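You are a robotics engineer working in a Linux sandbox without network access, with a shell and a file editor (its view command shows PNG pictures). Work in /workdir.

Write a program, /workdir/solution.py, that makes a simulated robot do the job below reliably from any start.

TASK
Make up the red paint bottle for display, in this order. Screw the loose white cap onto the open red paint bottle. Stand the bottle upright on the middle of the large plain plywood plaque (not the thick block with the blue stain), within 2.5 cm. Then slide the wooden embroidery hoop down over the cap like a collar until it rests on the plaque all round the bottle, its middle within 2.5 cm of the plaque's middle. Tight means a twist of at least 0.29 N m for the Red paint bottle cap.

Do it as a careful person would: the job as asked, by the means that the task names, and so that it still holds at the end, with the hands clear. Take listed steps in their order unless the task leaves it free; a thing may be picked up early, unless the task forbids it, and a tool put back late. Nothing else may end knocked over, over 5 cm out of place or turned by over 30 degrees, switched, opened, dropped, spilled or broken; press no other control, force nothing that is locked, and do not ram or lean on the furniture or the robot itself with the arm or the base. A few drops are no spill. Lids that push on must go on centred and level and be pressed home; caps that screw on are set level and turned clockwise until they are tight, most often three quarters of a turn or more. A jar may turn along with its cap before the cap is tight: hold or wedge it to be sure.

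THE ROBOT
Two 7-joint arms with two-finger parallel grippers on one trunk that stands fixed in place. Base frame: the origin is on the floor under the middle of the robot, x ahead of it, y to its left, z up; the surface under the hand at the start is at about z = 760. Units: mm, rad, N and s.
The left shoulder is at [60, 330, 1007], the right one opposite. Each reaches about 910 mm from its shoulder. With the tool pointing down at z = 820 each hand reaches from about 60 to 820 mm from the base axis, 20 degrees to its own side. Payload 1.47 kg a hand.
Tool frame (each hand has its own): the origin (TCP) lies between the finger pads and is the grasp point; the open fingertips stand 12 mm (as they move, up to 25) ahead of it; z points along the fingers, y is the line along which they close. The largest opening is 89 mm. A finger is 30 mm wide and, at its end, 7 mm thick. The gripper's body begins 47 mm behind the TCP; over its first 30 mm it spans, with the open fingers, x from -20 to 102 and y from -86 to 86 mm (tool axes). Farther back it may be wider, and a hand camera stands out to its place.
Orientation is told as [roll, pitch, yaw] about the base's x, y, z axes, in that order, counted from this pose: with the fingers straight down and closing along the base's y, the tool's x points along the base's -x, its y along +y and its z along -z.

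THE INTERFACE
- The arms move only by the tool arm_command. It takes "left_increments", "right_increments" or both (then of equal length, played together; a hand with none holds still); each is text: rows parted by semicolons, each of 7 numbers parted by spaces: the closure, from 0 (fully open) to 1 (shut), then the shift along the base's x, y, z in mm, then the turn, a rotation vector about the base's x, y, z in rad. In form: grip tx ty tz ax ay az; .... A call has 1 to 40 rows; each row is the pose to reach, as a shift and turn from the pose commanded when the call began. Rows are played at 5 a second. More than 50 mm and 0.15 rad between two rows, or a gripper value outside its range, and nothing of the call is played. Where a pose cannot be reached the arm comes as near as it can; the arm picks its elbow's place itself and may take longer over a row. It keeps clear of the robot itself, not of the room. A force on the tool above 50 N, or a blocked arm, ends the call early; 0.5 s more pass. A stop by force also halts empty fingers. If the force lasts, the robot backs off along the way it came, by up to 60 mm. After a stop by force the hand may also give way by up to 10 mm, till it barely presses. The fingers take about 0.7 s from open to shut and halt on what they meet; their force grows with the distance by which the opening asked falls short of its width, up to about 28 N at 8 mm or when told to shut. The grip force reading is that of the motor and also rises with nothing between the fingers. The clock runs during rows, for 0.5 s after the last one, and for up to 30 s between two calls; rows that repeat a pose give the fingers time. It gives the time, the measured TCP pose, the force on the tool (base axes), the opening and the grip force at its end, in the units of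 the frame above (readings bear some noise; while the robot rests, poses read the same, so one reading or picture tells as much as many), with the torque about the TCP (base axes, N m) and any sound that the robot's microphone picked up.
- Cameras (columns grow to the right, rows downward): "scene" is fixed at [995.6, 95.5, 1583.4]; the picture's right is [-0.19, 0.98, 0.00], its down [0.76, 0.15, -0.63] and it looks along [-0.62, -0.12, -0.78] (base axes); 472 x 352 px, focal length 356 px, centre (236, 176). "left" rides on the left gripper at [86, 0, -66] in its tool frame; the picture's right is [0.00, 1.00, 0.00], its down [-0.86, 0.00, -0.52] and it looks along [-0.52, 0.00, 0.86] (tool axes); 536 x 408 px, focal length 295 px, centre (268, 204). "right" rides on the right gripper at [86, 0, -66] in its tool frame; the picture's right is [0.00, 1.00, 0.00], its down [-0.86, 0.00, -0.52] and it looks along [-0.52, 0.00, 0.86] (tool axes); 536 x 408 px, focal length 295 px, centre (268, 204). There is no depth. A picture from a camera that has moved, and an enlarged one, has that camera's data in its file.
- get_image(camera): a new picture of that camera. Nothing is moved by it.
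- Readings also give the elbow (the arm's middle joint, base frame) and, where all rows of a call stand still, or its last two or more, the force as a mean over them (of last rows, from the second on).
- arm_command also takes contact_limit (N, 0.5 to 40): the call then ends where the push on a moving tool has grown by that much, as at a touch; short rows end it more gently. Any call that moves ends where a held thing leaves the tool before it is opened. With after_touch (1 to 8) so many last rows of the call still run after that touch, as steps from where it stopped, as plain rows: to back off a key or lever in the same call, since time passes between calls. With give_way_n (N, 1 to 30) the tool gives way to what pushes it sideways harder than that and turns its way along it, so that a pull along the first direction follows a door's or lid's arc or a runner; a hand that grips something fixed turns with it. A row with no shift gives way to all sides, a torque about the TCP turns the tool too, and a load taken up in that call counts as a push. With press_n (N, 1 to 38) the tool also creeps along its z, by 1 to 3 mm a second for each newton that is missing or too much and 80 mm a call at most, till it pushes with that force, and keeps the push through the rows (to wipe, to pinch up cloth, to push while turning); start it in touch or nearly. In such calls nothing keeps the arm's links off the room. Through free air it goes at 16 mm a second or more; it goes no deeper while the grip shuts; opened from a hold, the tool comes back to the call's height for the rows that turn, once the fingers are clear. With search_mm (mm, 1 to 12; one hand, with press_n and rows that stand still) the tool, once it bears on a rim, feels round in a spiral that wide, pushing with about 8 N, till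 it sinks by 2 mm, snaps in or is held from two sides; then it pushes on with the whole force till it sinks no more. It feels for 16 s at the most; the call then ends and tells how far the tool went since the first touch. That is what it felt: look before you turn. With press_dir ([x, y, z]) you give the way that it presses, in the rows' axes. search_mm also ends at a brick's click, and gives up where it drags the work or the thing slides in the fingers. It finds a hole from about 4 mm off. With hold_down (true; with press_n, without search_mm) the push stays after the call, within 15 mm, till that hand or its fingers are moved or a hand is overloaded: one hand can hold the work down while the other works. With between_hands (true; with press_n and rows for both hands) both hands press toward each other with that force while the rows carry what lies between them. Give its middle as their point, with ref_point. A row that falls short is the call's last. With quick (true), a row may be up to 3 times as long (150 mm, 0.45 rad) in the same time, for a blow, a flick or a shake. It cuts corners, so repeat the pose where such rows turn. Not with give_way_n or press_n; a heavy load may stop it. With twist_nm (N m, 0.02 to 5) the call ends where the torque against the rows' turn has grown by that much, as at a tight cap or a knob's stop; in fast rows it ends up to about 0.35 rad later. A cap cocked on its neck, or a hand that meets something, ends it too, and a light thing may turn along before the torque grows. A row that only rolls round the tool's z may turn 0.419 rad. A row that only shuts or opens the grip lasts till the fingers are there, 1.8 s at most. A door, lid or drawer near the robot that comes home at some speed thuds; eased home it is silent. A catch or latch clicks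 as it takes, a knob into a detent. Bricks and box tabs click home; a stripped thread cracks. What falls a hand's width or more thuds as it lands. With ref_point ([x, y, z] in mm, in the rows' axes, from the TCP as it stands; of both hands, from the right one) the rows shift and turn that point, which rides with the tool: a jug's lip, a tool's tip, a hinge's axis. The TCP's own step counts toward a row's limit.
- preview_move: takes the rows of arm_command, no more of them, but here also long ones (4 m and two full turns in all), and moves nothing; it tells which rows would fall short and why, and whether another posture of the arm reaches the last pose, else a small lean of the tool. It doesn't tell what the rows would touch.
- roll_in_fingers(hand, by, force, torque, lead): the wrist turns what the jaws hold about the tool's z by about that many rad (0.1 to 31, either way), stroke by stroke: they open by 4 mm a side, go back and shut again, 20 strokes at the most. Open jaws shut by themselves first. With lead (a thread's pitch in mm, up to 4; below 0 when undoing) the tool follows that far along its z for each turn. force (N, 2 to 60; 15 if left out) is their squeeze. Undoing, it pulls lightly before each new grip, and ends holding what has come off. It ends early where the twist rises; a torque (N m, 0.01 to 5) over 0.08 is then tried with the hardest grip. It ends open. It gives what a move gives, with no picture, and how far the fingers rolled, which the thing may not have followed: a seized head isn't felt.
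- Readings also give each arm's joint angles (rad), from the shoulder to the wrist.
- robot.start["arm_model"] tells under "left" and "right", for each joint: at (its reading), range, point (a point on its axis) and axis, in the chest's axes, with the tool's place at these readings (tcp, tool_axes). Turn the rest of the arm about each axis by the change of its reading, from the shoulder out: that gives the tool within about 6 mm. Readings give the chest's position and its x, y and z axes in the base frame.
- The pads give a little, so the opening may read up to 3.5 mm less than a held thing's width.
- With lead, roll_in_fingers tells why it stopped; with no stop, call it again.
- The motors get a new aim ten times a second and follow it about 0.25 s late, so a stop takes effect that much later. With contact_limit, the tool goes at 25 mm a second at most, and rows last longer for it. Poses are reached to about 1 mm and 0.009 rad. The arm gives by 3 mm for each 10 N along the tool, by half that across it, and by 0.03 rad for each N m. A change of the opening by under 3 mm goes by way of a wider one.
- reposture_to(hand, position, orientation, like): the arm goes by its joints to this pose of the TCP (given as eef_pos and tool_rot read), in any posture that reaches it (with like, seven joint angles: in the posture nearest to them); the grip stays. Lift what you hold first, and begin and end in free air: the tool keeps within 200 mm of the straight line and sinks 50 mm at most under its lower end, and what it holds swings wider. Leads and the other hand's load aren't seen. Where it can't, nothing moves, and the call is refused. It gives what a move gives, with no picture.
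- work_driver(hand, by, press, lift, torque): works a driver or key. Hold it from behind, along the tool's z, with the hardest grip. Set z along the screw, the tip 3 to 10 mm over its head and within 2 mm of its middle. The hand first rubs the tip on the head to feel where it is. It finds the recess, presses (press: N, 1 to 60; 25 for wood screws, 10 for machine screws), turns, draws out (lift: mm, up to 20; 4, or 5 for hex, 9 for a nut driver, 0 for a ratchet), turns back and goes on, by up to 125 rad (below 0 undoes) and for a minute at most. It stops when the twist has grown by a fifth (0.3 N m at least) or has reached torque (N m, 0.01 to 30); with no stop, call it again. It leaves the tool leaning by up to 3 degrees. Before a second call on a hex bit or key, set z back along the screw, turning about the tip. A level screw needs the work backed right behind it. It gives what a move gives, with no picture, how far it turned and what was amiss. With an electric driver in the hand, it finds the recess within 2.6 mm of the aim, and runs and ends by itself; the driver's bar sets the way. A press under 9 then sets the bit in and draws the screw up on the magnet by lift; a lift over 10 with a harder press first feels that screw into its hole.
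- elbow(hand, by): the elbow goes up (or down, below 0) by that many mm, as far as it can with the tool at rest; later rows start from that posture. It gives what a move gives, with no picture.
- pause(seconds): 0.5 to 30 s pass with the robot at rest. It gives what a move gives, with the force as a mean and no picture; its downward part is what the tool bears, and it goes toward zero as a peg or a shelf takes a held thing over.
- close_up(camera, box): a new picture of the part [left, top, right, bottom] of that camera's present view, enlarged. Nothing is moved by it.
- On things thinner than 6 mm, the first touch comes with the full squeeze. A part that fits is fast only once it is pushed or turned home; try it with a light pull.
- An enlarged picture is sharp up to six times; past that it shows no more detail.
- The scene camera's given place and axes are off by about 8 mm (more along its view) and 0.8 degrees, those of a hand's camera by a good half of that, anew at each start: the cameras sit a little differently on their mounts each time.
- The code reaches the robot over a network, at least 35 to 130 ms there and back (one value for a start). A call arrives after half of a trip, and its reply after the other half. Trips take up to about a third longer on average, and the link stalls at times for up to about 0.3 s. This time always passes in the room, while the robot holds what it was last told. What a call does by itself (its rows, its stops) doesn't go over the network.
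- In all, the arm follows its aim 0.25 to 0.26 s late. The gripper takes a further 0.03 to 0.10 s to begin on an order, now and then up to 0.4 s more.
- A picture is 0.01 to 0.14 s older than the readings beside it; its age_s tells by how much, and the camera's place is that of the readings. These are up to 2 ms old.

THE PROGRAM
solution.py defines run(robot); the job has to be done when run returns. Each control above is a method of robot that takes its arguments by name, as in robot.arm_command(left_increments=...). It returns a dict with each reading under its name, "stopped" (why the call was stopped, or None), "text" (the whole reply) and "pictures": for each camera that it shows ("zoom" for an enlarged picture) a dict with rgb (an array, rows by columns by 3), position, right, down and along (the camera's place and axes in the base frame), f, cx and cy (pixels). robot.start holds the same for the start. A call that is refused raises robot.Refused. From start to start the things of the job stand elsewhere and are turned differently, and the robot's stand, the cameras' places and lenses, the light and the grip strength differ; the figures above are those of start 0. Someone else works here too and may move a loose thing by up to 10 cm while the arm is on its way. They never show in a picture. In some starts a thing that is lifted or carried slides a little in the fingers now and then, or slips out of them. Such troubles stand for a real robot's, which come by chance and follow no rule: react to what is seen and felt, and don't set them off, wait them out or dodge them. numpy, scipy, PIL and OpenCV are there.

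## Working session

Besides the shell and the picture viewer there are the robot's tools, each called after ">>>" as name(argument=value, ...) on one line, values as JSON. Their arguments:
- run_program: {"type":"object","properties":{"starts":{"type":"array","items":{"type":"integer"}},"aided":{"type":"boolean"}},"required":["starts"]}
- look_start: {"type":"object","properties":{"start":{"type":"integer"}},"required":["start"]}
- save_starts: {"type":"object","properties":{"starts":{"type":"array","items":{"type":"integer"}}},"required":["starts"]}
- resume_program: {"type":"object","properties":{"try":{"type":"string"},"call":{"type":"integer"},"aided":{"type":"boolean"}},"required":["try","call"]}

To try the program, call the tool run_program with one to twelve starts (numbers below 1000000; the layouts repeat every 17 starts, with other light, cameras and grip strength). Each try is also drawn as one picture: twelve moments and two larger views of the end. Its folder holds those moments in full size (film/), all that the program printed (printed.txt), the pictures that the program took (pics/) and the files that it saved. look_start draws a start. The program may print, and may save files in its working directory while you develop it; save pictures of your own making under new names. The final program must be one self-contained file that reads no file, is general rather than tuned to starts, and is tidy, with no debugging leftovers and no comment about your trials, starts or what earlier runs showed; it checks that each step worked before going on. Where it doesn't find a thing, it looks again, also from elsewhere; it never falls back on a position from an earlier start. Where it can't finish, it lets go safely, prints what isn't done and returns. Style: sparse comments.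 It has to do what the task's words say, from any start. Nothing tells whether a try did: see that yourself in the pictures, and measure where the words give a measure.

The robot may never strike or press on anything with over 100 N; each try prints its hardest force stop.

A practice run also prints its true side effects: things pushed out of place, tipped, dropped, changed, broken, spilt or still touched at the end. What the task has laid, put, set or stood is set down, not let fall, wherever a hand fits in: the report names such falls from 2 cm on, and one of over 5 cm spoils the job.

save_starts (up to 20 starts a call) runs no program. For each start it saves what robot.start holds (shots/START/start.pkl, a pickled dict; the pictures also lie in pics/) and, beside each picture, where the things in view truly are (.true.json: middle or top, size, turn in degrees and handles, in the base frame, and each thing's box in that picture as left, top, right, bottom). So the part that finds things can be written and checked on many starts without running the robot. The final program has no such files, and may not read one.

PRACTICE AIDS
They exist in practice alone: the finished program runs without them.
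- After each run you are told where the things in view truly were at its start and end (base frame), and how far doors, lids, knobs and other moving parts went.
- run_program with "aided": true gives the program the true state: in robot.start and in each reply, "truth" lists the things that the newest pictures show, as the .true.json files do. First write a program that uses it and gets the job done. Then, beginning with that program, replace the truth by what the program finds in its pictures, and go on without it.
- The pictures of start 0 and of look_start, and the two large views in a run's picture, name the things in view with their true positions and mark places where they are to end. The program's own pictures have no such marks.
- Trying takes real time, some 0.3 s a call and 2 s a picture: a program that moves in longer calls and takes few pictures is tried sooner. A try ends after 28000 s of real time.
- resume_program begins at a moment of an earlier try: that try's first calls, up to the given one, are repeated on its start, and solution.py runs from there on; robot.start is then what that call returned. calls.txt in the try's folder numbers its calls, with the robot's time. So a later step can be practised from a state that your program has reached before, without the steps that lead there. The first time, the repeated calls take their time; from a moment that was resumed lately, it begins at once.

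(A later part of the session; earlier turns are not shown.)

View /workdir/runs/006_start2/film.png

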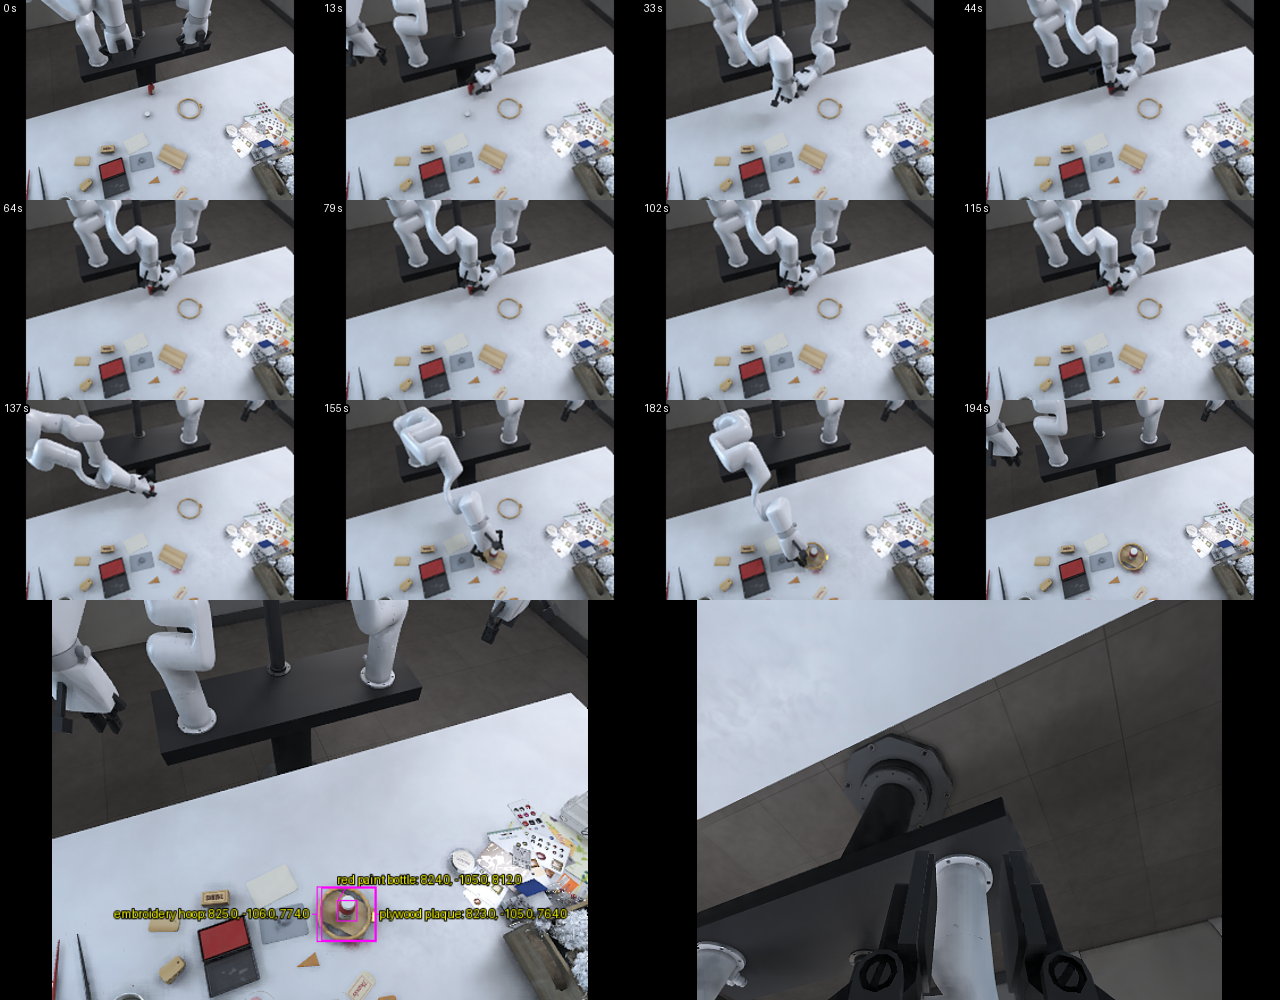

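>>> run_program(starts=[1,4,5,6,8,9,10,11,12,13,15,17], aided=true)

```text
start 1: the program ran to its end; ended at 39 s after 35 calls; force stops 0; side effects: paint bottle/cap tipped; paint bottle is still touched; picture: runs/007_start1/film.png
truly, at the start (base frame, mm): red paint bottle middle [485.0, -155.0, 803.0], turned -135.0 degrees; plywood plaque middle [712.0, -116.0, 764.0], turned -176.0 degrees; embroidery hoop middle [610.0, 253.0, 765.0], turned -176.0 degrees; Red paint bottle cap middle [570.0, -200.0, 767.0], turned -90.0 degrees; cream mount board middle [700.0, -300.0, 761.0], turned -81.0 degrees; rubber stamp middle [690.0, -435.0, 774.0], turned -104.0 degrees; plywood tag middle [700.0, -560.0, 762.0], turned -109.0 degrees; grey mount board middle [795.0, -300.0, 761.0], turned -97.0 degrees
truly, at the end (base frame, mm): red paint bottle middle [485.0, -155.0, 803.0], turned -135.0 degrees; plywood plaque middle [712.0, -116.0, 764.0], turned -176.0 degrees; embroidery hoop middle [610.0, 253.0, 765.0], turned -176.0 degrees; Red paint bottle cap middle [575.0, -279.0, 767.0], turned -12.0 degrees; cream mount board middle [700.0, -300.0, 761.0], turned -81.0 degrees; grey mount board middle [795.0, -300.0, 761.0], turned -97.0 degrees; rubber stamp middle [690.0, -435.0, 774.0], turned -104.0 degrees; brad middle [785.0, 159.0, 768.0], turned -116.0 degrees; leather offcut middle [901.0, -271.0, 761.0], turned -70.0 degrees; brad middle [800.0, 149.0, 768.0], turned 75.0 degrees; ink pad middle [820.0, -435.0, 768.0], turned -90.0 degrees; brad middle [783.0, 169.0, 768.0], turned -72.0 degrees; brad middle [782.0, 180.0, 768.0], turned -40.0 degrees; brad middle [814.0, 149.0, 768.0], turned -69.0 degrees
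look bottle left [485.0, -155.0, 803.0] -135.0 0 tcp [485.2 -74.6 950.8] w 89.0 t 8.1
look bottle left [485.0, -155.0, 803.0] -135.0 0 tcp [486.8 -75.7 830.9] w 89.0 t 9.4
look bottle left [485.0, -155.0, 803.0] -135.0 0 tcp [ 485.1 -143.9  806.1] w 89.0 t 13.0
look cap right [570.0, -200.0, 767.0] -90.0 0 tcp [ 570.4 -200.3  918.1] w 52.1 t 22.6
look cap right [570.0, -200.0, 767.0] -90.0 0 tcp [ 571.5 -200.4  814.1] w 52.1 t 24.0
held cap right [570.0, -200.0, 767.0] -90.0 0 tcp [ 569.5 -200.1  787. ] w 28.7 t 28.2
   STOP arm_command 36.6 stopped in row 7 (right hand): the held thing left the tool; the commanded pose is now the measured one
FAILED Retry('the cap slipped out of the fingers')
time_s: 39.2
left_eef_pos: [485.0, -145.4, 805.8]
left_tool_rot: [-0.002, 1.358, 1.571]
left_ft_force: [0.1, -0.6, 0.6]
left_mean force: [0.1, 0.05, -0.07]
left_ft_torque: [0.02, 0.0, -0.01]
left_width: 37.5
left_grasp_force: 28.4
left_joint angles: [0.833, 0.752, -0.3, 1.941, 2.096, 1.271, -2.62]
left_elbow: [231.1, 164.3, 1185.8]
right_eef_pos: [490.1, -158.2, 907.0]
right_tool_rot: [-0.002, 0.0, 1.565]
right_ft_force: [-0.1, -0.3, -0.6]
right_mean force: [0.12, -0.02, -0.02]
right_ft_torque: [0.0, -0.03, -0.01]
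right_width: 0.1
right_grasp_force: 21.4
right_joint angles: [0.374, 0.047, 0.007, 2.166, -0.002, 0.927, 1.958]
right_elbow: [121.8, -304.0, 1296.7]
chest position: [-0.1, 0.1, 1006.8]
chest axes: [[1.0, 0.0, 0.0], [0.0, 1.0, 0.0], [0.0, 0.0, 1.0]] [('red paint bottle', [485.0, -155.0, 803.0], 0), ('plywood plaque', [712.0, -116.0, 764.0], 0), ('embroidery hoop', [610.0, 253.0, 765.0], 0), ('Red paint bottle cap', [575.0, -279.0, 767.0], 180)]

start 4: the program ran to its end; ended at 202 s after 150 calls; force stops 0; side effects: none; picture: runs/007_start4/film.png
truly, at the start (base frame, mm): red paint bottle middle [474.0, -111.0, 803.0], turned 92.0 degrees; plywood plaque middle [629.0, 101.0, 764.0], turned -114.0 degrees; embroidery hoop middle [473.0, 322.0, 765.0], turned 72.0 degrees; Red paint bottle cap middle [520.0, -200.0, 767.0], turned -90.0 degrees; brad tin lid middle [756.0, 172.0, 777.0], turned -138.0 degrees; round brad tin middle [756.0, 172.0, 769.0], turned -138.0 degrees
truly, at the end (base frame, mm): red paint bottle middle [629.0, 101.0, 812.0], turned 117.0 degrees; plywood plaque middle [629.0, 101.0, 764.0], turned -114.0 degrees; embroidery hoop middle [629.0, 101.0, 774.0], turned 48.0 degrees; rubber stamp middle [640.0, -435.0, 774.0], turned -104.0 degrees
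7]
look bottle left [474.0, -111.0, 803.0] 92.0 0 tcp [451.1 -84.7 955.3] w 88.8 t 138.9
look bottle left [474.0, -111.0, 803.0] 92.0 0 tcp [444.3 -80.7 845. ] w 88.8 t 140.4
held bottle left [474.0, -111.0, 803.0] 92.0 0 tcp [ 470.1 -107.4  806.5] w 38.2 t 145.1
look plaque left [629.0, 101.0, 764.0] -114.0 0 tcp [562.5  18.1 823.4] w 38.2 t 149.2
look plaque left [629.0, 101.0, 764.0] -114.0 0 tcp [626.  102.7 832.2] w 38.2 t 152.3
held bottle left [631.0, 100.0, 829.0] 117.0 1 tcp [626.  102.7 832.2] w 38.2 t 152.3
   STOP arm_command 155.1 stopped in row 5 (left hand): the force on the tool changed by as much as was asked; the commanded pose now lies on the row's line, as far along as th
look bottle left [629.0, 101.0, 812.0] 117.0 0 tcp [587.1 118.2 933.4] w 88.6 t 160.4
look plaque left [629.0, 101.0, 764.0] -114.0 0 tcp [587.1 118.2 933.4] w 88.6 t 160.4
hoop plan right 1 [57.64 37.14] [ 0.82  0.57  0.13  1.72  0.1   0.07 -0.21]
look hoop right [473.0, 322.0, 765.0] 72.0 0 tcp [504.4 259.6 938.8] w 31.6 t 169.7
look hoop right [473.0, 322.0, 765.0] 72.0 0 tcp [519.5 283.6 819.9] w 31.6 t 171.2
   STOP arm_command 175.1 stopped in row 8 (right hand): the force on the tool changed by as much as was asked; the commanded pose now lies on the row's line, as far along as t
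held hoop right [471.0, 326.0, 765.0] 70.0 0 tcp [519.2 285.7 789.4] w 10.6 t 177.4
held hoop right [471.0, 326.0, 781.0] 70.0 0 tcp [519.1 285.1 805.1] w 10.6 t 178.7
look plaque right [629.0, 101.0, 764.0] -114.0 0 tcp [574.3 190.7 805.5] w 9.9 t 181.0
look bottle right [629.0, 101.0, 812.0] 117.0 0 tcp [574.3 190.7 805.5] w 9.9 t 181.0
held hoop right [544.0, 246.0, 881.0] 49.0 1 tcp [575.5 190.  905. ] w 9.9 t 183.3
look plaque right [629.0, 101.0, 764.0] -114.0 0 tcp [658.5  50.3 903.5] w 9.9 t 186.5
held hoop right [628.0, 105.0, 880.0] 49.0 1 tcp [658.5  50.3 903.5] w 9.9 t 186.5
held hoop right [630.0, 102.0, 788.0] 49.0 1 tcp [660.7  46.3 811.7] w 9.9 t 190.2
look plaque right [629.0, 101.0, 764.0] -114.0 0 tcp [660.7  46.3 811.7] w 9.9 t 190.2
   STOP arm_command 192.9 stopped in row 5 (right hand): the force on the tool changed by as much as was asked; the commanded pose now lies on the row's line, as far along as t
look hoop right [629.0, 101.0, 774.0] 48.0 0 tcp [603.4   1.9 931.9] w 25.9 t 197.6
look bottle right [629.0, 101.0, 812.0] 117.0 0 tcp [603.4   1.9 931.9] w 25.9 t 197.6
look plaque right [629.0, 101.0, 764.0] -114.0 0 tcp [603.4   1.9 931.9] w 25.9 t 197.6
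DONE

start 5: the program ran to its end; ended at 165 s after 117 calls; force stops 0; side effects: none; picture: runs/007_start5/film.png
truly, at the start (base frame, mm): red paint bottle middle [444.0, -175.0, 803.0], turned -5.0 degrees; plywood plaque middle [759.0, -68.0, 764.0], turned -100.0 degrees; embroidery hoop middle [557.0, 254.0, 765.0], turned -70.0 degrees; Red paint bottle cap middle [570.0, -150.0, 767.0], turned -90.0 degrees; cream mount board middle [700.0, -250.0, 761.0], turned -81.0 degrees; rubber stamp middle [690.0, -385.0, 774.0], turned -104.0 degrees
truly, at the end (base frame, mm): red paint bottle middle [759.0, -68.0, 812.0], turned 12.0 degrees; plywood plaque middle [759.0, -68.0, 764.0], turned -100.0 degrees; embroidery hoop middle [513.0, 280.0, 765.0], turned -68.0 degrees; brad middle [782.0, 230.0, 768.0], turned -40.0 degrees; brad middle [783.0, 219.0, 768.0], turned -72.0 degrees; brad middle [785.0, 209.0, 768.0], turned -116.0 degrees; brad middle [793.0, 244.0, 768.0], turned 159.0 degrees; brad middle [797.0, 223.0, 768.0], turned 21.0 degrees; brad middle [800.0, 199.0, 768.0], turned 75.0 degrees; brad tin lid middle [806.0, 221.0, 777.0], turned -138.0 degrees; round brad tin middle [806.0, 221.0, 769.0], turned -138.0 degrees; airmail envelope pack middle [848.0, 315.0, 768.0], turned -156.0 degrees; green brad card middle [876.0, 257.0, 763.0], turned -151.0 degrees; keepsake brad card middle [848.0, 365.0, 768.0], turned 80.0 degrees; Red paint bottle cap middle [759.0, -68.0, 851.0], turned 71.0 degrees
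as far along as t
   STOP arm_command 101.0 stopped in row 3 (right hand): the torque grew by the amount asked; the commanded pose is now the measured one
turned 9.454 twists [0.   0.32 0.33 0.31 0.37 0.4  0.39 0.48]
held cap left [444.0, -175.0, 843.0] 48.0 0 tcp [ 444.3 -164.1  805.5] w 37.0 t 115.8
bottle plan left [-52.75 -29.66] [ 0.93  0.14 -0.01  2.31  0.03 -0.09 -0.03]
look bottle left [444.0, -175.0, 803.0] -11.0 0 tcp [ 423.2 -150.2  955.2] w 88.5 t 129.9
look bottle left [444.0, -175.0, 803.0] -11.0 0 tcp [ 416.2 -139.   845.5] w 88.5 t 131.2
held bottle left [445.0, -174.0, 803.0] -11.0 0 tcp [ 443.2 -171.7  805.4] w 37.3 t 135.6
look plaque left [759.0, -68.0, 764.0] -100.0 0 tcp [656.8 -97.4 823.8] w 37.3 t 140.4
look plaque left [759.0, -68.0, 764.0] -100.0 0 tcp [755.7 -66.9 831.6] w 37.3 t 143.3
held bottle left [759.0, -68.0, 829.0] 12.0 0 tcp [755.7 -66.9 831.6] w 37.3 t 143.3
   STOP arm_command 145.6 stopped in row 4 (left hand): the force on the tool changed by as much as was asked; the commanded pose now lies on the row's line, as far along as th
look bottle left [759.0, -68.0, 812.0] 12.0 0 tcp [723.4 -48.2 933.5] w 88.4 t 150.8
look plaque left [759.0, -68.0, 764.0] -100.0 0 tcp [723.4 -48.2 933.5] w 88.4 t 150.8
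hoop plan right 1 [49.6  20.55] [ 0.66  0.55  0.14  1.75  0.08  0.06 -0.19]
look hoop right [557.0, 254.0, 765.0] -70.0 0 tcp [578.3 188.1 937.5] w 32.1 t 160.5
look hoop right [513.0, 280.0, 765.0] -68.0 0 tcp [598.9 211.6 817.3] w 32.1 t 162.1
FAILED Retry('the hoop has been moved')
time_s: 164.7
left_eef_pos: [368.6, 473.6, 1090.2]
left_tool_rot: [0.0, -0.003, -2.705]
left_ft_force: [-1.0, 0.1, -0.6]
left_mean force: [-0.02, 0.01, 0.15]
left_ft_torque: [-0.06, 0.02, -0.02]
left_width: 88.4
left_grasp_force: 0.1
left_joint angles: [-0.414, -0.461, -0.016, 2.128, -0.007, 1.478, 0.007]
left_elbow: [-13.7, 294.8, 1293.6]
right_eef_pos: [599.0, 211.5, 817.7]
right_tool_rot: [0.011, 0.785, -2.262]
right_ft_force: [-0.1, 0.4, 0.3]
right_mean force: [-0.1, -0.02, -0.1]
right_ft_torque: [-0.02, 0.02, 0.02]
right_width: 32.1
right_grasp_force: 0.1
right_joint angles: [0.682, 0.88, 0.133, 1.578, 0.033, -0.093, -0.185]
right_elbow: [257.2, -164.1, 1153.8]
chest position: [-0.0, -0.0, 1007.1]
chest axes: [[1.0, 0.0, 0.0], [0.0, 1.0, 0.0], [0.0, 0.0, 1.0]] [('red paint bottle', [759.0, -68.0, 812.0], 0), ('plywood plaque', [759.0, -68.0, 764.0], 0), ('embroidery hoop', [513.0, 280.0, 765.0], 0), ('brad', [782.0, 230.0, 768.0], 115)]

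start 6: the program ran to its end; ended at 194 s after 145 calls; force stops 0; side effects: none; picture: runs/007_start6/film.png
truly, at the start (base frame, mm): red paint bottle middle [450.0, -169.0, 803.0], turned -16.0 degrees; plywood plaque middle [818.0, 8.0, 764.0], turned 140.0 degrees; embroidery hoop middle [463.0, 135.0, 765.0], turned -17.0 degrees; Red paint bottle cap middle [570.0, -150.0, 767.0], turned -90.0 degrees
truly, at the end (base frame, mm): red paint bottle middle [819.0, 9.0, 812.0], turned 12.0 degrees; plywood plaque middle [818.0, 8.0, 764.0], turned 140.0 degrees; embroidery hoop middle [818.0, 8.0, 774.0], turned -40.0 degrees
truly, parts that move: right chest buckle turns from 170 (shut) to 0 (open) degrees: 22 at the start, 22 to 22 on the way, 22 at the end
1  2.31  0.05 -0.09 -0.05]
look bottle left [450.0, -169.0, 803.0] -15.0 0 tcp [ 428.6 -140.5  955. ] w 88.2 t 131.6
look bottle left [450.0, -169.0, 803.0] -15.0 0 tcp [ 423.5 -134.1  843.5] w 88.2 t 133.2
held bottle left [450.0, -169.0, 803.0] -16.0 0 tcp [ 449.3 -168.4  807.2] w 37.1 t 137.5
look plaque left [818.0, 8.0, 764.0] 140.0 0 tcp [719.5 -37.  826.7] w 37.1 t 143.3
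look plaque left [818.0, 8.0, 764.0] 140.0 0 tcp [815.2   9.5 831.6] w 37.1 t 146.5
held bottle left [813.0, 11.0, 829.0] 12.0 0 tcp [815.2   9.5 831.6] w 37.1 t 146.5
   STOP arm_command 149.3 stopped in row 5 (left hand): the force on the tool changed by as much as was asked; the commanded pose now lies on the row's line, as far along as th
look bottle left [819.0, 9.0, 812.0] 12.0 0 tcp [784.3  21.5 932.4] w 88.8 t 154.3
look plaque left [818.0, 8.0, 764.0] 140.0 0 tcp [784.3  21.5 932.4] w 88.8 t 154.3
hoop plan right 1 [49.08 24.03] [ 0.01  0.17  0.73  2.38 -0.04 -0.15 -0.13]
look hoop right [463.0, 135.0, 765.0] -17.0 0 tcp [483.5  68.3 937.6] w 31.9 t 163.4
look hoop right [463.0, 135.0, 765.0] -17.0 0 tcp [506.   91.1 818.1] w 31.9 t 164.8
   STOP arm_command 167.8 stopped in row 8 (right hand): the force on the tool changed by as much as was asked; the commanded pose now lies on the row's line, as far along as t
held hoop right [461.0, 136.0, 765.0] -16.0 0 tcp [501.8  90.4 789.4] w 9.8 t 169.9
held hoop right [461.0, 135.0, 782.0] -16.0 0 tcp [502.3  90.3 806.7] w 9.8 t 171.0
look plaque right [818.0, 8.0, 764.0] 140.0 0 tcp [683.6  13.3 806.7] w 9.8 t 174.4
look bottle right [819.0, 9.0, 812.0] 12.0 0 tcp [683.6  13.3 806.7] w 9.8 t 174.4
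held hoop right [664.0, 72.0, 880.0] -39.0 2 tcp [684.   14.3 906.3] w 9.8 t 176.5
look plaque right [818.0, 8.0, 764.0] 140.0 0 tcp [836.9 -50.1 903. ] w 9.8 t 179.5
held hoop right [817.0, 8.0, 877.0] -40.0 2 tcp [836.9 -50.1 903. ] w 9.8 t 179.5
held hoop right [818.0, 7.0, 786.0] -40.0 2 tcp [837.4 -51.1 813. ] w 9.8 t 183.1
look plaque right [818.0, 8.0, 764.0] 140.0 0 tcp [837.4 -51.1 813. ] w 9.8 t 183.1
   STOP arm_command 185.8 stopped in row 7 (right hand): the force on the tool changed by as much as was asked; the commanded pose now lies on the row's line, as far along as t
look hoop right [818.0, 8.0, 774.0] -40.0 0 tcp [775.3 -77.1 934.9] w 25.7 t 190.3
look bottle right [819.0, 9.0, 812.0] 12.0 0 tcp [775.3 -77.1 934.9] w 25.7 t 190.3
look plaque right [818.0, 8.0, 764.0] 140.0 0 tcp [775.3 -77.1 934.9] w 25.7 t 190.3
DONE

start 8: the program ran to its end; ended at 190 s after 141 calls; force stops 0; side effects: none; picture: runs/007_start8/film.png
truly, at the start (base frame, mm): red paint bottle middle [466.0, -177.0, 803.0], turned -43.0 degrees; plywood plaque middle [720.0, -137.0, 764.0], turned -116.0 degrees; embroidery hoop middle [607.0, 352.0, 765.0], turned -2.0 degrees; Red paint bottle cap middle [570.0, -200.0, 767.0], turned -90.0 degrees; cream mount board middle [700.0, -300.0, 761.0], turned -81.0 degrees
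truly, at the end (base frame, mm): red paint bottle middle [720.0, -138.0, 812.0], turned -27.0 degrees; plywood plaque middle [720.0, -137.0, 764.0], turned -116.0 degrees; embroidery hoop middle [721.0, -137.0, 774.0], turned -20.0 degrees
 444.4 -149.8  956.7] w 88.2 t 127.6
look bottle left [466.0, -177.0, 803.0] -43.0 0 tcp [ 438.5 -143.3  845.1] w 88.2 t 129.0
held bottle left [466.0, -177.0, 803.0] -43.0 0 tcp [ 463.8 -173.6  806.4] w 37.5 t 133.5
look plaque left [720.0, -137.0, 764.0] -116.0 0 tcp [ 613.4 -150.2  822.6] w 37.5 t 137.8
look plaque left [720.0, -137.0, 764.0] -116.0 0 tcp [ 715.9 -135.2  830.5] w 37.5 t 141.0
held bottle left [720.0, -137.0, 828.0] -27.0 0 tcp [ 715.9 -135.2  830.5] w 37.5 t 141.0
   STOP arm_command 143.9 stopped in row 6 (left hand): the force on the tool changed by as much as was asked; the commanded pose now lies on the row's line, as far along as th
look bottle left [720.0, -138.0, 812.0] -27.0 0 tcp [ 684.6 -112.5  933.3] w 88.8 t 149.2
look plaque left [720.0, -137.0, 764.0] -116.0 0 tcp [ 684.6 -112.5  933.3] w 88.8 t 149.2
hoop plan left 1 [-17.7  -35.28] [-0.47  0.03  0.17  2.39 -1.66 -0.41  1.21]
look hoop left [607.0, 352.0, 765.0] -2.0 0 tcp [554.  305.5 938.4] w 32.3 t 156.4
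look hoop left [607.0, 352.0, 765.0] -2.0 0 tcp [581.3 297.  817.8] w 32.3 t 158.1
   STOP arm_command 161.3 stopped in row 8 (left hand): the force on the tool changed by as much as was asked; the commanded pose now lies on the row's line, as far along as th
held hoop left [609.0, 356.0, 765.0] -2.0 0 tcp [583.5 297.5 789.3] w 10.3 t 163.3
held hoop left [608.0, 356.0, 781.0] -2.0 0 tcp [582.8 297.6 805.2] w 10.3 t 164.4
look plaque left [720.0, -137.0, 764.0] -116.0 0 tcp [648.4 -21.3 805.3] w 10.3 t 169.7
look bottle left [720.0, -138.0, 812.0] -27.0 0 tcp [648.4 -21.3 805.3] w 10.3 t 169.7
held hoop left [691.0, 27.0, 880.0] -20.0 0 tcp [649.4 -20.3 905.1] w 10.3 t 172.0
look plaque left [720.0, -137.0, 764.0] -116.0 0 tcp [ 678.  -182.8  904.4] w 10.3 t 175.1
held hoop left [720.0, -135.0, 880.0] -20.0 0 tcp [ 678.  -182.8  904.4] w 10.3 t 175.1
held hoop left [720.0, -137.0, 788.0] -20.0 0 tcp [ 678.3 -184.9  812.5] w 10.3 t 178.8
look plaque left [720.0, -137.0, 764.0] -116.0 0 tcp [ 678.3 -184.9  812.5] w 10.3 t 178.8
   STOP arm_command 181.4 stopped in row 5 (left hand): the force on the tool changed by as much as was asked; the commanded pose now lies on the row's line, as far along as th
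look hoop left [721.0, -137.0, 774.0] -20.0 0 tcp [ 622.2 -142.5  933. ] w 25.9 t 186.0
look bottle left [720.0, -138.0, 812.0] -27.0 0 tcp [ 622.2 -142.5  933. ] w 25.9 t 186.0
look plaque left [720.0, -137.0, 764.0] -116.0 0 tcp [ 622.2 -142.5  933. ] w 25.9 t 186.0
DONE

start 9: the program ran to its end; ended at 193 s after 145 calls; force stops 0; side effects: none; picture: runs/007_start9/film.png
truly, at the start (base frame, mm): red paint bottle middle [575.0, 99.0, 803.0], turned -28.0 degrees; plywood plaque middle [808.0, -61.0, 764.0], turned -113.0 degrees; embroidery hoop middle [556.0, 252.0, 765.0], turned -19.0 degrees; Red paint bottle cap middle [620.0, -100.0, 767.0], turned -90.0 degrees; cream mount board middle [750.0, -200.0, 761.0], turned -81.0 degrees
truly, at the end (base frame, mm): red paint bottle middle [808.0, -60.0, 812.0], turned -53.0 degrees; plywood plaque middle [808.0, -61.0, 764.0], turned -113.0 degrees; embroidery hoop middle [808.0, -61.0, 774.0], turned -45.0 degrees
truly, parts that move: UV lamp tray slides from 0 (shut) to 108 (open) mm: 0 at the start, 0 to 0 on the way, 0 at the end
0.0, 803.0] -33.0 0 tcp [549.8  76.9 955.7] w 88.7 t 133.4
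look bottle right [576.0, 100.0, 803.0] -33.0 0 tcp [542.6  72.8 846.6] w 88.7 t 134.8
held bottle right [576.0, 100.0, 803.0] -33.0 0 tcp [572.1  96.7 805.5] w 37.6 t 139.5
look plaque right [808.0, -61.0, 764.0] -113.0 0 tcp [717.7  -3.3 822. ] w 37.6 t 144.0
look plaque right [808.0, -61.0, 764.0] -113.0 0 tcp [804.8 -61.6 832.5] w 37.6 t 147.0
held bottle right [810.0, -60.0, 830.0] -53.0 0 tcp [804.8 -61.6 832.5] w 37.6 t 147.0
   STOP arm_command 149.6 stopped in row 5 (right hand): the force on the tool changed by as much as was asked; the commanded pose now lies on the row's line, as far along as t
look bottle right [808.0, -60.0, 812.0] -54.0 0 tcp [766.  -75.2 932.4] w 88.2 t 154.8
look plaque right [808.0, -61.0, 764.0] -113.0 0 tcp [766.  -75.2 932.4] w 88.2 t 154.8
hoop plan right 1 [49.58 19.79] [ 0.64  0.55  0.16  1.76  0.05  0.06 -0.16]
look hoop right [556.0, 252.0, 765.0] -19.0 0 tcp [579.2 183.6 938.9] w 32.5 t 159.9
look hoop right [556.0, 252.0, 765.0] -19.0 0 tcp [599.  208.1 815.4] w 32.5 t 161.4
   STOP arm_command 164.7 stopped in row 9 (right hand): the force on the tool changed by as much as was asked; the commanded pose now lies on the row's line, as far along as t
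held hoop right [553.0, 251.0, 765.0] -16.0 0 tcp [595.8 207.2 789.3] w 9.9 t 166.8
held hoop right [552.0, 251.0, 782.0] -16.0 0 tcp [594.4 207.6 805.8] w 9.9 t 167.8
look plaque right [808.0, -61.0, 764.0] -113.0 0 tcp [728.8  15.8 805.6] w 9.9 t 171.7
look bottle right [808.0, -60.0, 812.0] -54.0 0 tcp [728.8  15.8 805.6] w 9.9 t 171.7
held hoop right [714.0, 74.0, 879.0] -46.0 0 tcp [729.4  14.5 903.1] w 9.9 t 173.9
look plaque right [808.0, -61.0, 764.0] -113.0 0 tcp [ 822.3 -118.9  905.6] w 9.9 t 176.9
held hoop right [807.0, -59.0, 882.0] -46.0 0 tcp [ 822.3 -118.9  905.6] w 9.9 t 176.9
held hoop right [807.0, -62.0, 787.0] -45.0 0 tcp [ 822.2 -120.8  811.2] w 9.9 t 180.6
look plaque right [808.0, -61.0, 764.0] -113.0 0 tcp [ 822.2 -120.8  811.2] w 9.9 t 180.6
   STOP arm_command 183.3 stopped in row 6 (right hand): the force on the tool changed by as much as was asked; the commanded pose now lies on the row's line, as far along as t
look hoop right [808.0, -61.0, 774.0] -45.0 0 tcp [ 757.6 -143.6  933.7] w 26.3 t 187.6
look bottle right [808.0, -60.0, 812.0] -53.0 0 tcp [ 757.6 -143.6  933.7] w 26.3 t 187.6
look plaque right [808.0, -61.0, 764.0] -113.0 0 tcp [ 757.6 -143.6  933.7] w 26.3 t 187.6
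DONE

start 10: the program ran to its end; ended at 191 s after 144 calls; force stops 0; side effects: none; picture: runs/007_start10/film.png
truly, at the start (base frame, mm): red paint bottle middle [402.0, -31.0, 803.0], turned -44.0 degrees; plywood plaque middle [778.0, 112.0, 764.0], turned 63.0 degrees; embroidery hoop middle [483.0, 261.0, 765.0], turned 151.0 degrees; Red paint bottle cap middle [570.0, -100.0, 767.0], turned -90.0 degrees
truly, at the end (base frame, mm): red paint bottle middle [777.0, 112.0, 812.0], turned 20.0 degrees; plywood plaque middle [778.0, 112.0, 764.0], turned 63.0 degrees; embroidery hoop middle [778.0, 112.0, 774.0], turned 141.0 degrees
truly, parts that move: right chest buckle turns from 170 (shut) to 0 (open) degrees: 22 at the start, 22 to 22 on the way, 22 at the end
5  1.31]
look bottle left [402.0, -32.0, 803.0] -45.0 0 tcp [389.2   0.5 955.2] w 88.6 t 129.8
look bottle left [402.0, -32.0, 803.0] -45.0 0 tcp [384.3   7.6 846.6] w 88.6 t 131.1
held bottle left [402.0, -32.0, 803.0] -44.0 0 tcp [400.6 -27.5 805. ] w 38.1 t 135.4
look plaque left [778.0, 112.0, 764.0] 63.0 0 tcp [675.5  75.1 821.5] w 38.1 t 141.2
look plaque left [778.0, 112.0, 764.0] 63.0 0 tcp [774.  111.4 830.8] w 38.1 t 144.2
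held bottle left [779.0, 112.0, 829.0] 20.0 0 tcp [774.  111.4 830.8] w 38.1 t 144.2
   STOP arm_command 146.8 stopped in row 6 (left hand): the force on the tool changed by as much as was asked; the commanded pose now lies on the row's line, as far along as th
look bottle left [777.0, 112.0, 812.0] 20.0 0 tcp [732.5 114.6 933. ] w 88.6 t 152.3
look plaque left [778.0, 112.0, 764.0] 63.0 0 tcp [732.5 114.6 933. ] w 88.6 t 152.3
hoop plan right 0 [54.39 46.61] [ 1.36  0.46 -0.3   1.93  0.32 -0.   -0.13]
look hoop right [483.0, 261.0, 765.0] 151.0 0 tcp [412.5 265.5 938.9] w 32.0 t 161.5
look hoop right [483.0, 261.0, 765.0] 151.0 0 tcp [431.2 291.2 819.3] w 32.0 t 162.9
   STOP arm_command 165.8 stopped in row 7 (right hand): the force on the tool changed by as much as was asked; the commanded pose now lies on the row's line, as far along as t
held hoop right [482.0, 260.0, 765.0] 149.0 0 tcp [429.2 289.5 789.3] w 10.4 t 167.9
held hoop right [482.0, 259.0, 782.0] 149.0 0 tcp [429.5 289.2 805.8] w 10.4 t 168.9
look plaque right [778.0, 112.0, 764.0] 63.0 0 tcp [581.1 218.6 805.8] w 10.4 t 171.9
look bottle right [777.0, 112.0, 812.0] 20.0 0 tcp [581.1 218.6 805.8] w 10.4 t 171.9
held hoop right [628.0, 182.0, 880.0] 141.0 0 tcp [580.1 218.9 904.1] w 10.4 t 173.9
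look plaque right [778.0, 112.0, 764.0] 63.0 0 tcp [730.4 148.4 904.3] w 10.4 t 176.9
held hoop right [778.0, 112.0, 880.0] 141.0 1 tcp [730.4 148.4 904.3] w 10.4 t 176.9
held hoop right [778.0, 112.0, 789.0] 141.0 1 tcp [730.  148.3 813.5] w 10.4 t 180.4
look plaque right [778.0, 112.0, 764.0] 63.0 0 tcp [730.  148.3 813.5] w 10.4 t 180.4
   STOP arm_command 182.9 stopped in row 6 (right hand): the force on the tool changed by as much as was asked; the commanded pose now lies on the row's line, as far along as t
look hoop right [778.0, 112.0, 774.0] 141.0 0 tcp [681.8  97.5 933. ] w 26.0 t 187.3
look bottle right [777.0, 112.0, 812.0] 20.0 0 tcp [681.8  97.5 933. ] w 26.0 t 187.3
look plaque right [778.0, 112.0, 764.0] 63.0 0 tcp [681.8  97.5 933. ] w 26.0 t 187.3
DONE

start 11: the program ran to its end; ended at 199 s after 144 calls; force stops 0; side effects: none; picture: runs/007_start11/film.png
truly, at the start (base frame, mm): red paint bottle middle [464.0, -23.0, 803.0], turned -13.0 degrees; plywood plaque middle [721.0, 14.0, 764.0], turned 1.0 degrees; embroidery hoop middle [409.0, 143.0, 765.0], turned 90.0 degrees; Red paint bottle cap middle [420.0, -100.0, 767.0], turned -90.0 degrees; cream mount board middle [550.0, -200.0, 761.0], turned -81.0 degrees; brad middle [650.0, 249.0, 768.0], turned 75.0 degrees; rubber stamp middle [540.0, -335.0, 774.0], turned -104.0 degrees; brad tin lid middle [656.0, 272.0, 777.0], turned -138.0 degrees; grey mount board middle [645.0, -200.0, 761.0], turned -97.0 degrees; round brad tin middle [656.0, 272.0, 769.0], turned -138.0 degrees; brad middle [664.0, 249.0, 768.0], turned -69.0 degrees; ink pad middle [670.0, -335.0, 768.0], turned -90.0 degrees; airmail envelope pack middle [698.0, 365.0, 768.0],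 turned -156.0 degrees; leather offcut middle [751.0, -171.0, 761.0], turned -70.0 degrees; green brad card middle [726.0, 307.0, 763.0], turned -151.0 degrees; single brad card middle [753.0, 268.0, 762.0], turned -81.0 degrees
truly, at the end (base frame, mm): red paint bottle middle [721.0, 13.0, 812.0], turned 2.0 degrees; plywood plaque middle [721.0, 14.0, 764.0], turned 1.0 degrees; embroidery hoop middle [720.0, 13.0, 774.0], turned 71.0 degrees; plywood tag middle [550.0, -460.0, 762.0], turned -109.0 degrees; rubber stamp middle [540.0, -335.0, 774.0], turned -104.0 degrees; small plywood blank middle [660.0, -454.0, 778.0], turned -65.0 degrees; small plywood blank middle [662.0, -452.0, 770.0], turned -57.0 degrees; varnish brush middle [620.0, -635.0, 765.0], turned 9.0 degrees
truly, parts that move: press lever turns from 0 (shut) to 95 (open) degrees: -0 at the start, -0 to -0 on the way, -0 at the end
 0.71 -0.15 -0.    2.65 -0.05 -0.14  0.04]
look bottle left [464.0, -23.0, 803.0] -14.0 0 tcp [438.6  -0.2 957. ] w 88.7 t 134.3
look bottle left [464.0, -23.0, 803.0] -14.0 0 tcp [431.5   4.1 845.8] w 88.7 t 135.8
held bottle left [463.0, -24.0, 803.0] -13.0 0 tcp [459.1 -20.2 804.5] w 37.6 t 140.3
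look plaque left [721.0, 14.0, 764.0] 1.0 0 tcp [614.6   1.  821.6] w 37.6 t 144.4
look plaque left [721.0, 14.0, 764.0] 1.0 0 tcp [718.1  16.6 831.7] w 37.6 t 147.6
held bottle left [723.0, 15.0, 830.0] 2.0 0 tcp [718.1  16.6 831.7] w 37.6 t 147.6
   STOP arm_command 150.5 stopped in row 5 (left hand): the force on the tool changed by as much as was asked; the commanded pose now lies on the row's line, as far along as th
look bottle left [721.0, 13.0, 812.0] 2.0 0 tcp [680.2  33.1 933.9] w 88.9 t 156.0
look plaque left [721.0, 14.0, 764.0] 1.0 0 tcp [680.2  33.1 933.9] w 88.9 t 156.0
hoop plan right 1 [53.56 27.48] [-0.32  0.13  1.08  2.47 -0.25 -0.17  0.04]
look hoop right [409.0, 143.0, 765.0] 90.0 0 tcp [435.2  78.3 937.3] w 31.5 t 166.2
look hoop right [409.0, 143.0, 765.0] 90.0 0 tcp [455.9 101.8 817.4] w 31.5 t 167.8
   STOP arm_command 171.1 stopped in row 8 (right hand): the force on the tool changed by as much as was asked; the commanded pose now lies on the row's line, as far along as t
held hoop right [403.0, 140.0, 765.0] 96.0 0 tcp [451.2 101.3 789.4] w 10.2 t 173.1
held hoop right [402.0, 139.0, 782.0] 97.0 0 tcp [450.4 100.7 807. ] w 10.2 t 174.3
look plaque right [721.0, 14.0, 764.0] 1.0 0 tcp [594.   30.7 806.4] w 10.2 t 177.2
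look bottle right [721.0, 13.0, 812.0] 2.0 0 tcp [594.   30.7 806.4] w 10.2 t 177.2
held hoop right [569.0, 87.0, 880.0] 71.0 0 tcp [595.4  31.4 904.1] w 10.2 t 179.6
look plaque right [721.0, 14.0, 764.0] 1.0 0 tcp [742.4 -41.8 905.6] w 10.2 t 182.8
held hoop right [715.0, 14.0, 881.0] 71.0 0 tcp [742.4 -41.8 905.6] w 10.2 t 182.8
held hoop right [722.0, 13.0, 788.0] 71.0 0 tcp [749.  -42.6 812.3] w 10.2 t 186.5
look plaque right [721.0, 14.0, 764.0] 1.0 0 tcp [749.  -42.6 812.3] w 10.2 t 186.5
   STOP arm_command 189.3 stopped in row 6 (right hand): the force on the tool changed by as much as was asked; the commanded pose now lies on the row's line, as far along as t
look hoop right [720.0, 13.0, 774.0] 71.0 0 tcp [685.7 -74.5 932.9] w 25.5 t 194.1
look bottle right [721.0, 13.0, 812.0] 2.0 0 tcp [685.7 -74.5 932.9] w 25.5 t 194.1
look plaque right [721.0, 14.0, 764.0] 1.0 0 tcp [685.7 -74.5 932.9] w 25.5 t 194.1
DONE

start 12: the program ran to its end; ended at 159 s after 112 calls; force stops 0; side effects: none; picture: runs/007_start12/film.png
truly, at the start (base frame, mm): red paint bottle middle [591.0, 35.0, 803.0], turned -75.0 degrees; plywood plaque middle [719.0, 89.0, 764.0], turned -52.0 degrees; embroidery hoop middle [596.0, 308.0, 765.0], turned -86.0 degrees; Red paint bottle cap middle [620.0, -200.0, 767.0], turned -90.0 degrees
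truly, at the end (base frame, mm): red paint bottle middle [720.0, 89.0, 812.0], turned -77.0 degrees; plywood plaque middle [719.0, 89.0, 764.0], turned -52.0 degrees; embroidery hoop middle [663.0, 313.0, 765.0], turned -91.0 degrees; Red paint bottle cap middle [720.0, 89.0, 851.0], turned 66.0 degrees; brad middle [832.0, 180.0, 768.0], turned -40.0 degrees; brad middle [843.0, 194.0, 768.0], turned 159.0 degrees; brad middle [857.0, 196.0, 768.0], turned 155.0 degrees; brad tin lid middle [856.0, 171.0, 777.0], turned -138.0 degrees; round brad tin middle [856.0, 171.0, 769.0], turned -138.0 degrees; brad middle [867.0, 194.0, 768.0], turned -166.0 degrees; flower brad card middle [850.0, 419.0, 764.0], turned -90.0 degrees; airmail envelope pack middle [898.0, 265.0, 768.0], turned -156.0 degrees; metal letter card middle [897.0, 322.0, 774.0], turned -131.0 degrees; keepsake brad card middle [898.0, 315.0, 768.0], turned 80.0 degrees; green brad card middle [926.0, 207.0, 763.0], turned -151.0 degrees; single brad card middle [953.0, 168.0, 762.0], turned -81.0 degrees
truly, parts that move: right chest buckle turns from 170 (shut) to 0 (open) degrees: 22 at the start, 22 to 22 on the way, 22 at the end
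lies on the row's line, as far along as t
   STOP arm_command 104.0 stopped in row 3 (right hand): the torque grew by the amount asked; the commanded pose is now the measured one
turned 9.366 twists [0.   0.35 0.33 0.31 0.38 0.45]
held cap left [591.0, 36.0, 842.0] 68.0 0 tcp [588.4  46.9 806.3] w 37.4 t 116.3
bottle plan right [34.49 32.43] [ 0.6   0.17 -0.    2.27  0.   -0.08 -0.  ]
look bottle right [591.0, 36.0, 803.0] -75.0 0 tcp [562.9  14.8 955.7] w 88.2 t 129.6
look bottle right [591.0, 36.0, 803.0] -75.0 0 tcp [557.4  13.8 847.2] w 88.2 t 131.0
held bottle right [591.0, 36.0, 803.0] -75.0 0 tcp [586.   32.7 804.8] w 37.9 t 135.6
look plaque right [719.0, 89.0, 764.0] -52.0 0 tcp [617.8  44.7 822.8] w 37.9 t 138.0
look plaque right [719.0, 89.0, 764.0] -52.0 0 tcp [715.7  87.5 830.3] w 37.9 t 141.1
held bottle right [721.0, 91.0, 829.0] -77.0 0 tcp [715.7  87.5 830.3] w 37.9 t 141.1
   STOP arm_command 143.9 stopped in row 6 (right hand): the force on the tool changed by as much as was asked; the commanded pose now lies on the row's line, as far along as t
look bottle right [720.0, 89.0, 812.0] -77.0 0 tcp [681.4  63.9 931.2] w 88.8 t 149.6
look plaque right [719.0, 89.0, 764.0] -52.0 0 tcp [681.4  63.9 931.2] w 88.8 t 149.6
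hoop plan right 1 [29.95 32.43] [ 1.24  0.78 -0.52  1.46  0.14  0.24  0.35]
look hoop right [596.0, 308.0, 765.0] -86.0 0 tcp [594.  238.2 938.3] w 32.4 t 155.1
look hoop right [655.0, 312.0, 765.0] -91.0 0 tcp [620.6 251.7 816.9] w 32.4 t 156.7
FAILED Retry('the hoop has been moved')
time_s: 159.4
left_eef_pos: [368.1, 474.0, 1089.6]
left_tool_rot: [0.004, -0.002, -2.709]
left_ft_force: [0.4, 0.2, 0.3]
left_mean force: [0.06, 0.11, -0.11]
left_ft_torque: [0.01, 0.0, 0.02]
left_width: 88.5
left_grasp_force: 0.1
left_joint angles: [-0.408, -0.463, -0.024, 2.131, -0.007, 1.477, 0.005]
left_elbow: [-19.0, 296.5, 1294.6]
right_eef_pos: [620.6, 251.7, 817.2]
right_tool_rot: [-0.003, 0.789, -2.621]
right_ft_force: [-0.5, -0.2, -0.3]
right_mean force: [-0.03, 0.0, 0.08]
right_ft_torque: [-0.02, 0.0, 0.03]
right_width: 32.4
right_grasp_force: 0.1
right_joint angles: [1.121, 1.08, -0.433, 1.272, 0.133, 0.113, 0.403]
right_elbow: [203.4, -84.2, 1102.0]
chest position: [0.0, 0.2, 1007.0]
chest axes: [[1.0, 0.0, 0.0], [0.0, 1.0, 0.0], [0.0, 0.0, 1.0]] [('red paint bottle', [720.0, 89.0, 812.0], 0), ('plywood plaque', [719.0, 89.0, 764.0], 0), ('embroidery hoop', [663.0, 313.0, 765.0], 0), ('Red paint bottle cap', [720.0, 89.0, 851.0], 0)]

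start 13: the program ran to its end; ended at 194 s after 141 calls; force stops 0; side effects: none; picture: runs/007_start13/film.png
truly, at the start (base frame, mm): red paint bottle middle [551.0, 46.0, 803.0], turned -49.0 degrees; plywood plaque middle [752.0, -6.0, 764.0], turned 114.0 degrees; embroidery hoop middle [528.0, 196.0, 765.0], turned -88.0 degrees; Red paint bottle cap middle [520.0, -200.0, 767.0], turned -90.0 degrees; brad tin lid middle [756.0, 171.0, 777.0], turned -138.0 degrees; round brad tin middle [756.0, 171.0, 769.0], turned -138.0 degrees
truly, at the end (base frame, mm): red paint bottle middle [752.0, -6.0, 812.0], turned -45.0 degrees; plywood plaque middle [752.0, -6.0, 764.0], turned 114.0 degrees; embroidery hoop middle [752.0, -6.0, 774.0], turned -111.0 degrees
.13 -0.01]
look bottle left [551.0, 46.0, 803.0] -49.0 0 tcp [522.   62.7 955.3] w 88.9 t 131.8
look bottle left [551.0, 46.0, 803.0] -49.0 0 tcp [513.9  67.9 845.9] w 88.9 t 133.4
held bottle left [551.0, 46.0, 803.0] -49.0 0 tcp [546.2  48.3 805.3] w 37.5 t 138.3
look plaque left [752.0, -6.0, 764.0] 114.0 0 tcp [646.9  22.5 823.2] w 37.5 t 141.8
look plaque left [752.0, -6.0, 764.0] 114.0 0 tcp [749.1  -4.8 831.7] w 37.5 t 145.0
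held bottle left [753.0, -7.0, 829.0] -45.0 0 tcp [749.1  -4.8 831.7] w 37.5 t 145.0
   STOP arm_command 148.1 stopped in row 6 (left hand): the force on the tool changed by as much as was asked; the commanded pose now lies on the row's line, as far along as th
look bottle left [752.0, -6.0, 812.0] -45.0 0 tcp [711.8  14.  932.2] w 88.6 t 153.2
look plaque left [752.0, -6.0, 764.0] 114.0 0 tcp [711.8  14.  932.2] w 88.6 t 153.2
hoop plan right 1 [48.34 25.09] [ 0.52  0.38  0.25  2.03  0.1  -0.04 -0.23]
look hoop right [528.0, 196.0, 765.0] -88.0 0 tcp [548.2 129.  937.8] w 31.6 t 163.0
look hoop right [528.0, 196.0, 765.0] -88.0 0 tcp [569.7 151.4 817.6] w 31.6 t 164.6
   STOP arm_command 168.0 stopped in row 9 (right hand): the force on the tool changed by as much as was asked; the commanded pose now lies on the row's line, as far along as t
held hoop right [530.0, 194.0, 765.0] -87.0 0 tcp [568.1 150.8 789. ] w 10.1 t 170.2
held hoop right [531.0, 194.0, 781.0] -87.0 0 tcp [568.3 150.7 805.3] w 10.1 t 171.4
look plaque right [752.0, -6.0, 764.0] 114.0 0 tcp [657.6  56.7 804.8] w 10.1 t 173.9
look bottle right [752.0, -6.0, 812.0] -45.0 0 tcp [657.6  56.7 804.8] w 10.1 t 173.9
held hoop right [640.0, 112.0, 882.0] -111.0 0 tcp [657.9  56.6 905.4] w 10.1 t 176.3
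look plaque right [752.0, -6.0, 764.0] 114.0 0 tcp [770.8 -63.2 903.9] w 10.1 t 179.4
held hoop right [753.0, -8.0, 879.0] -111.0 0 tcp [770.8 -63.2 903.9] w 10.1 t 179.4
held hoop right [753.0, -7.0, 789.0] -111.0 0 tcp [769.9 -61.1 813.2] w 10.1 t 183.0
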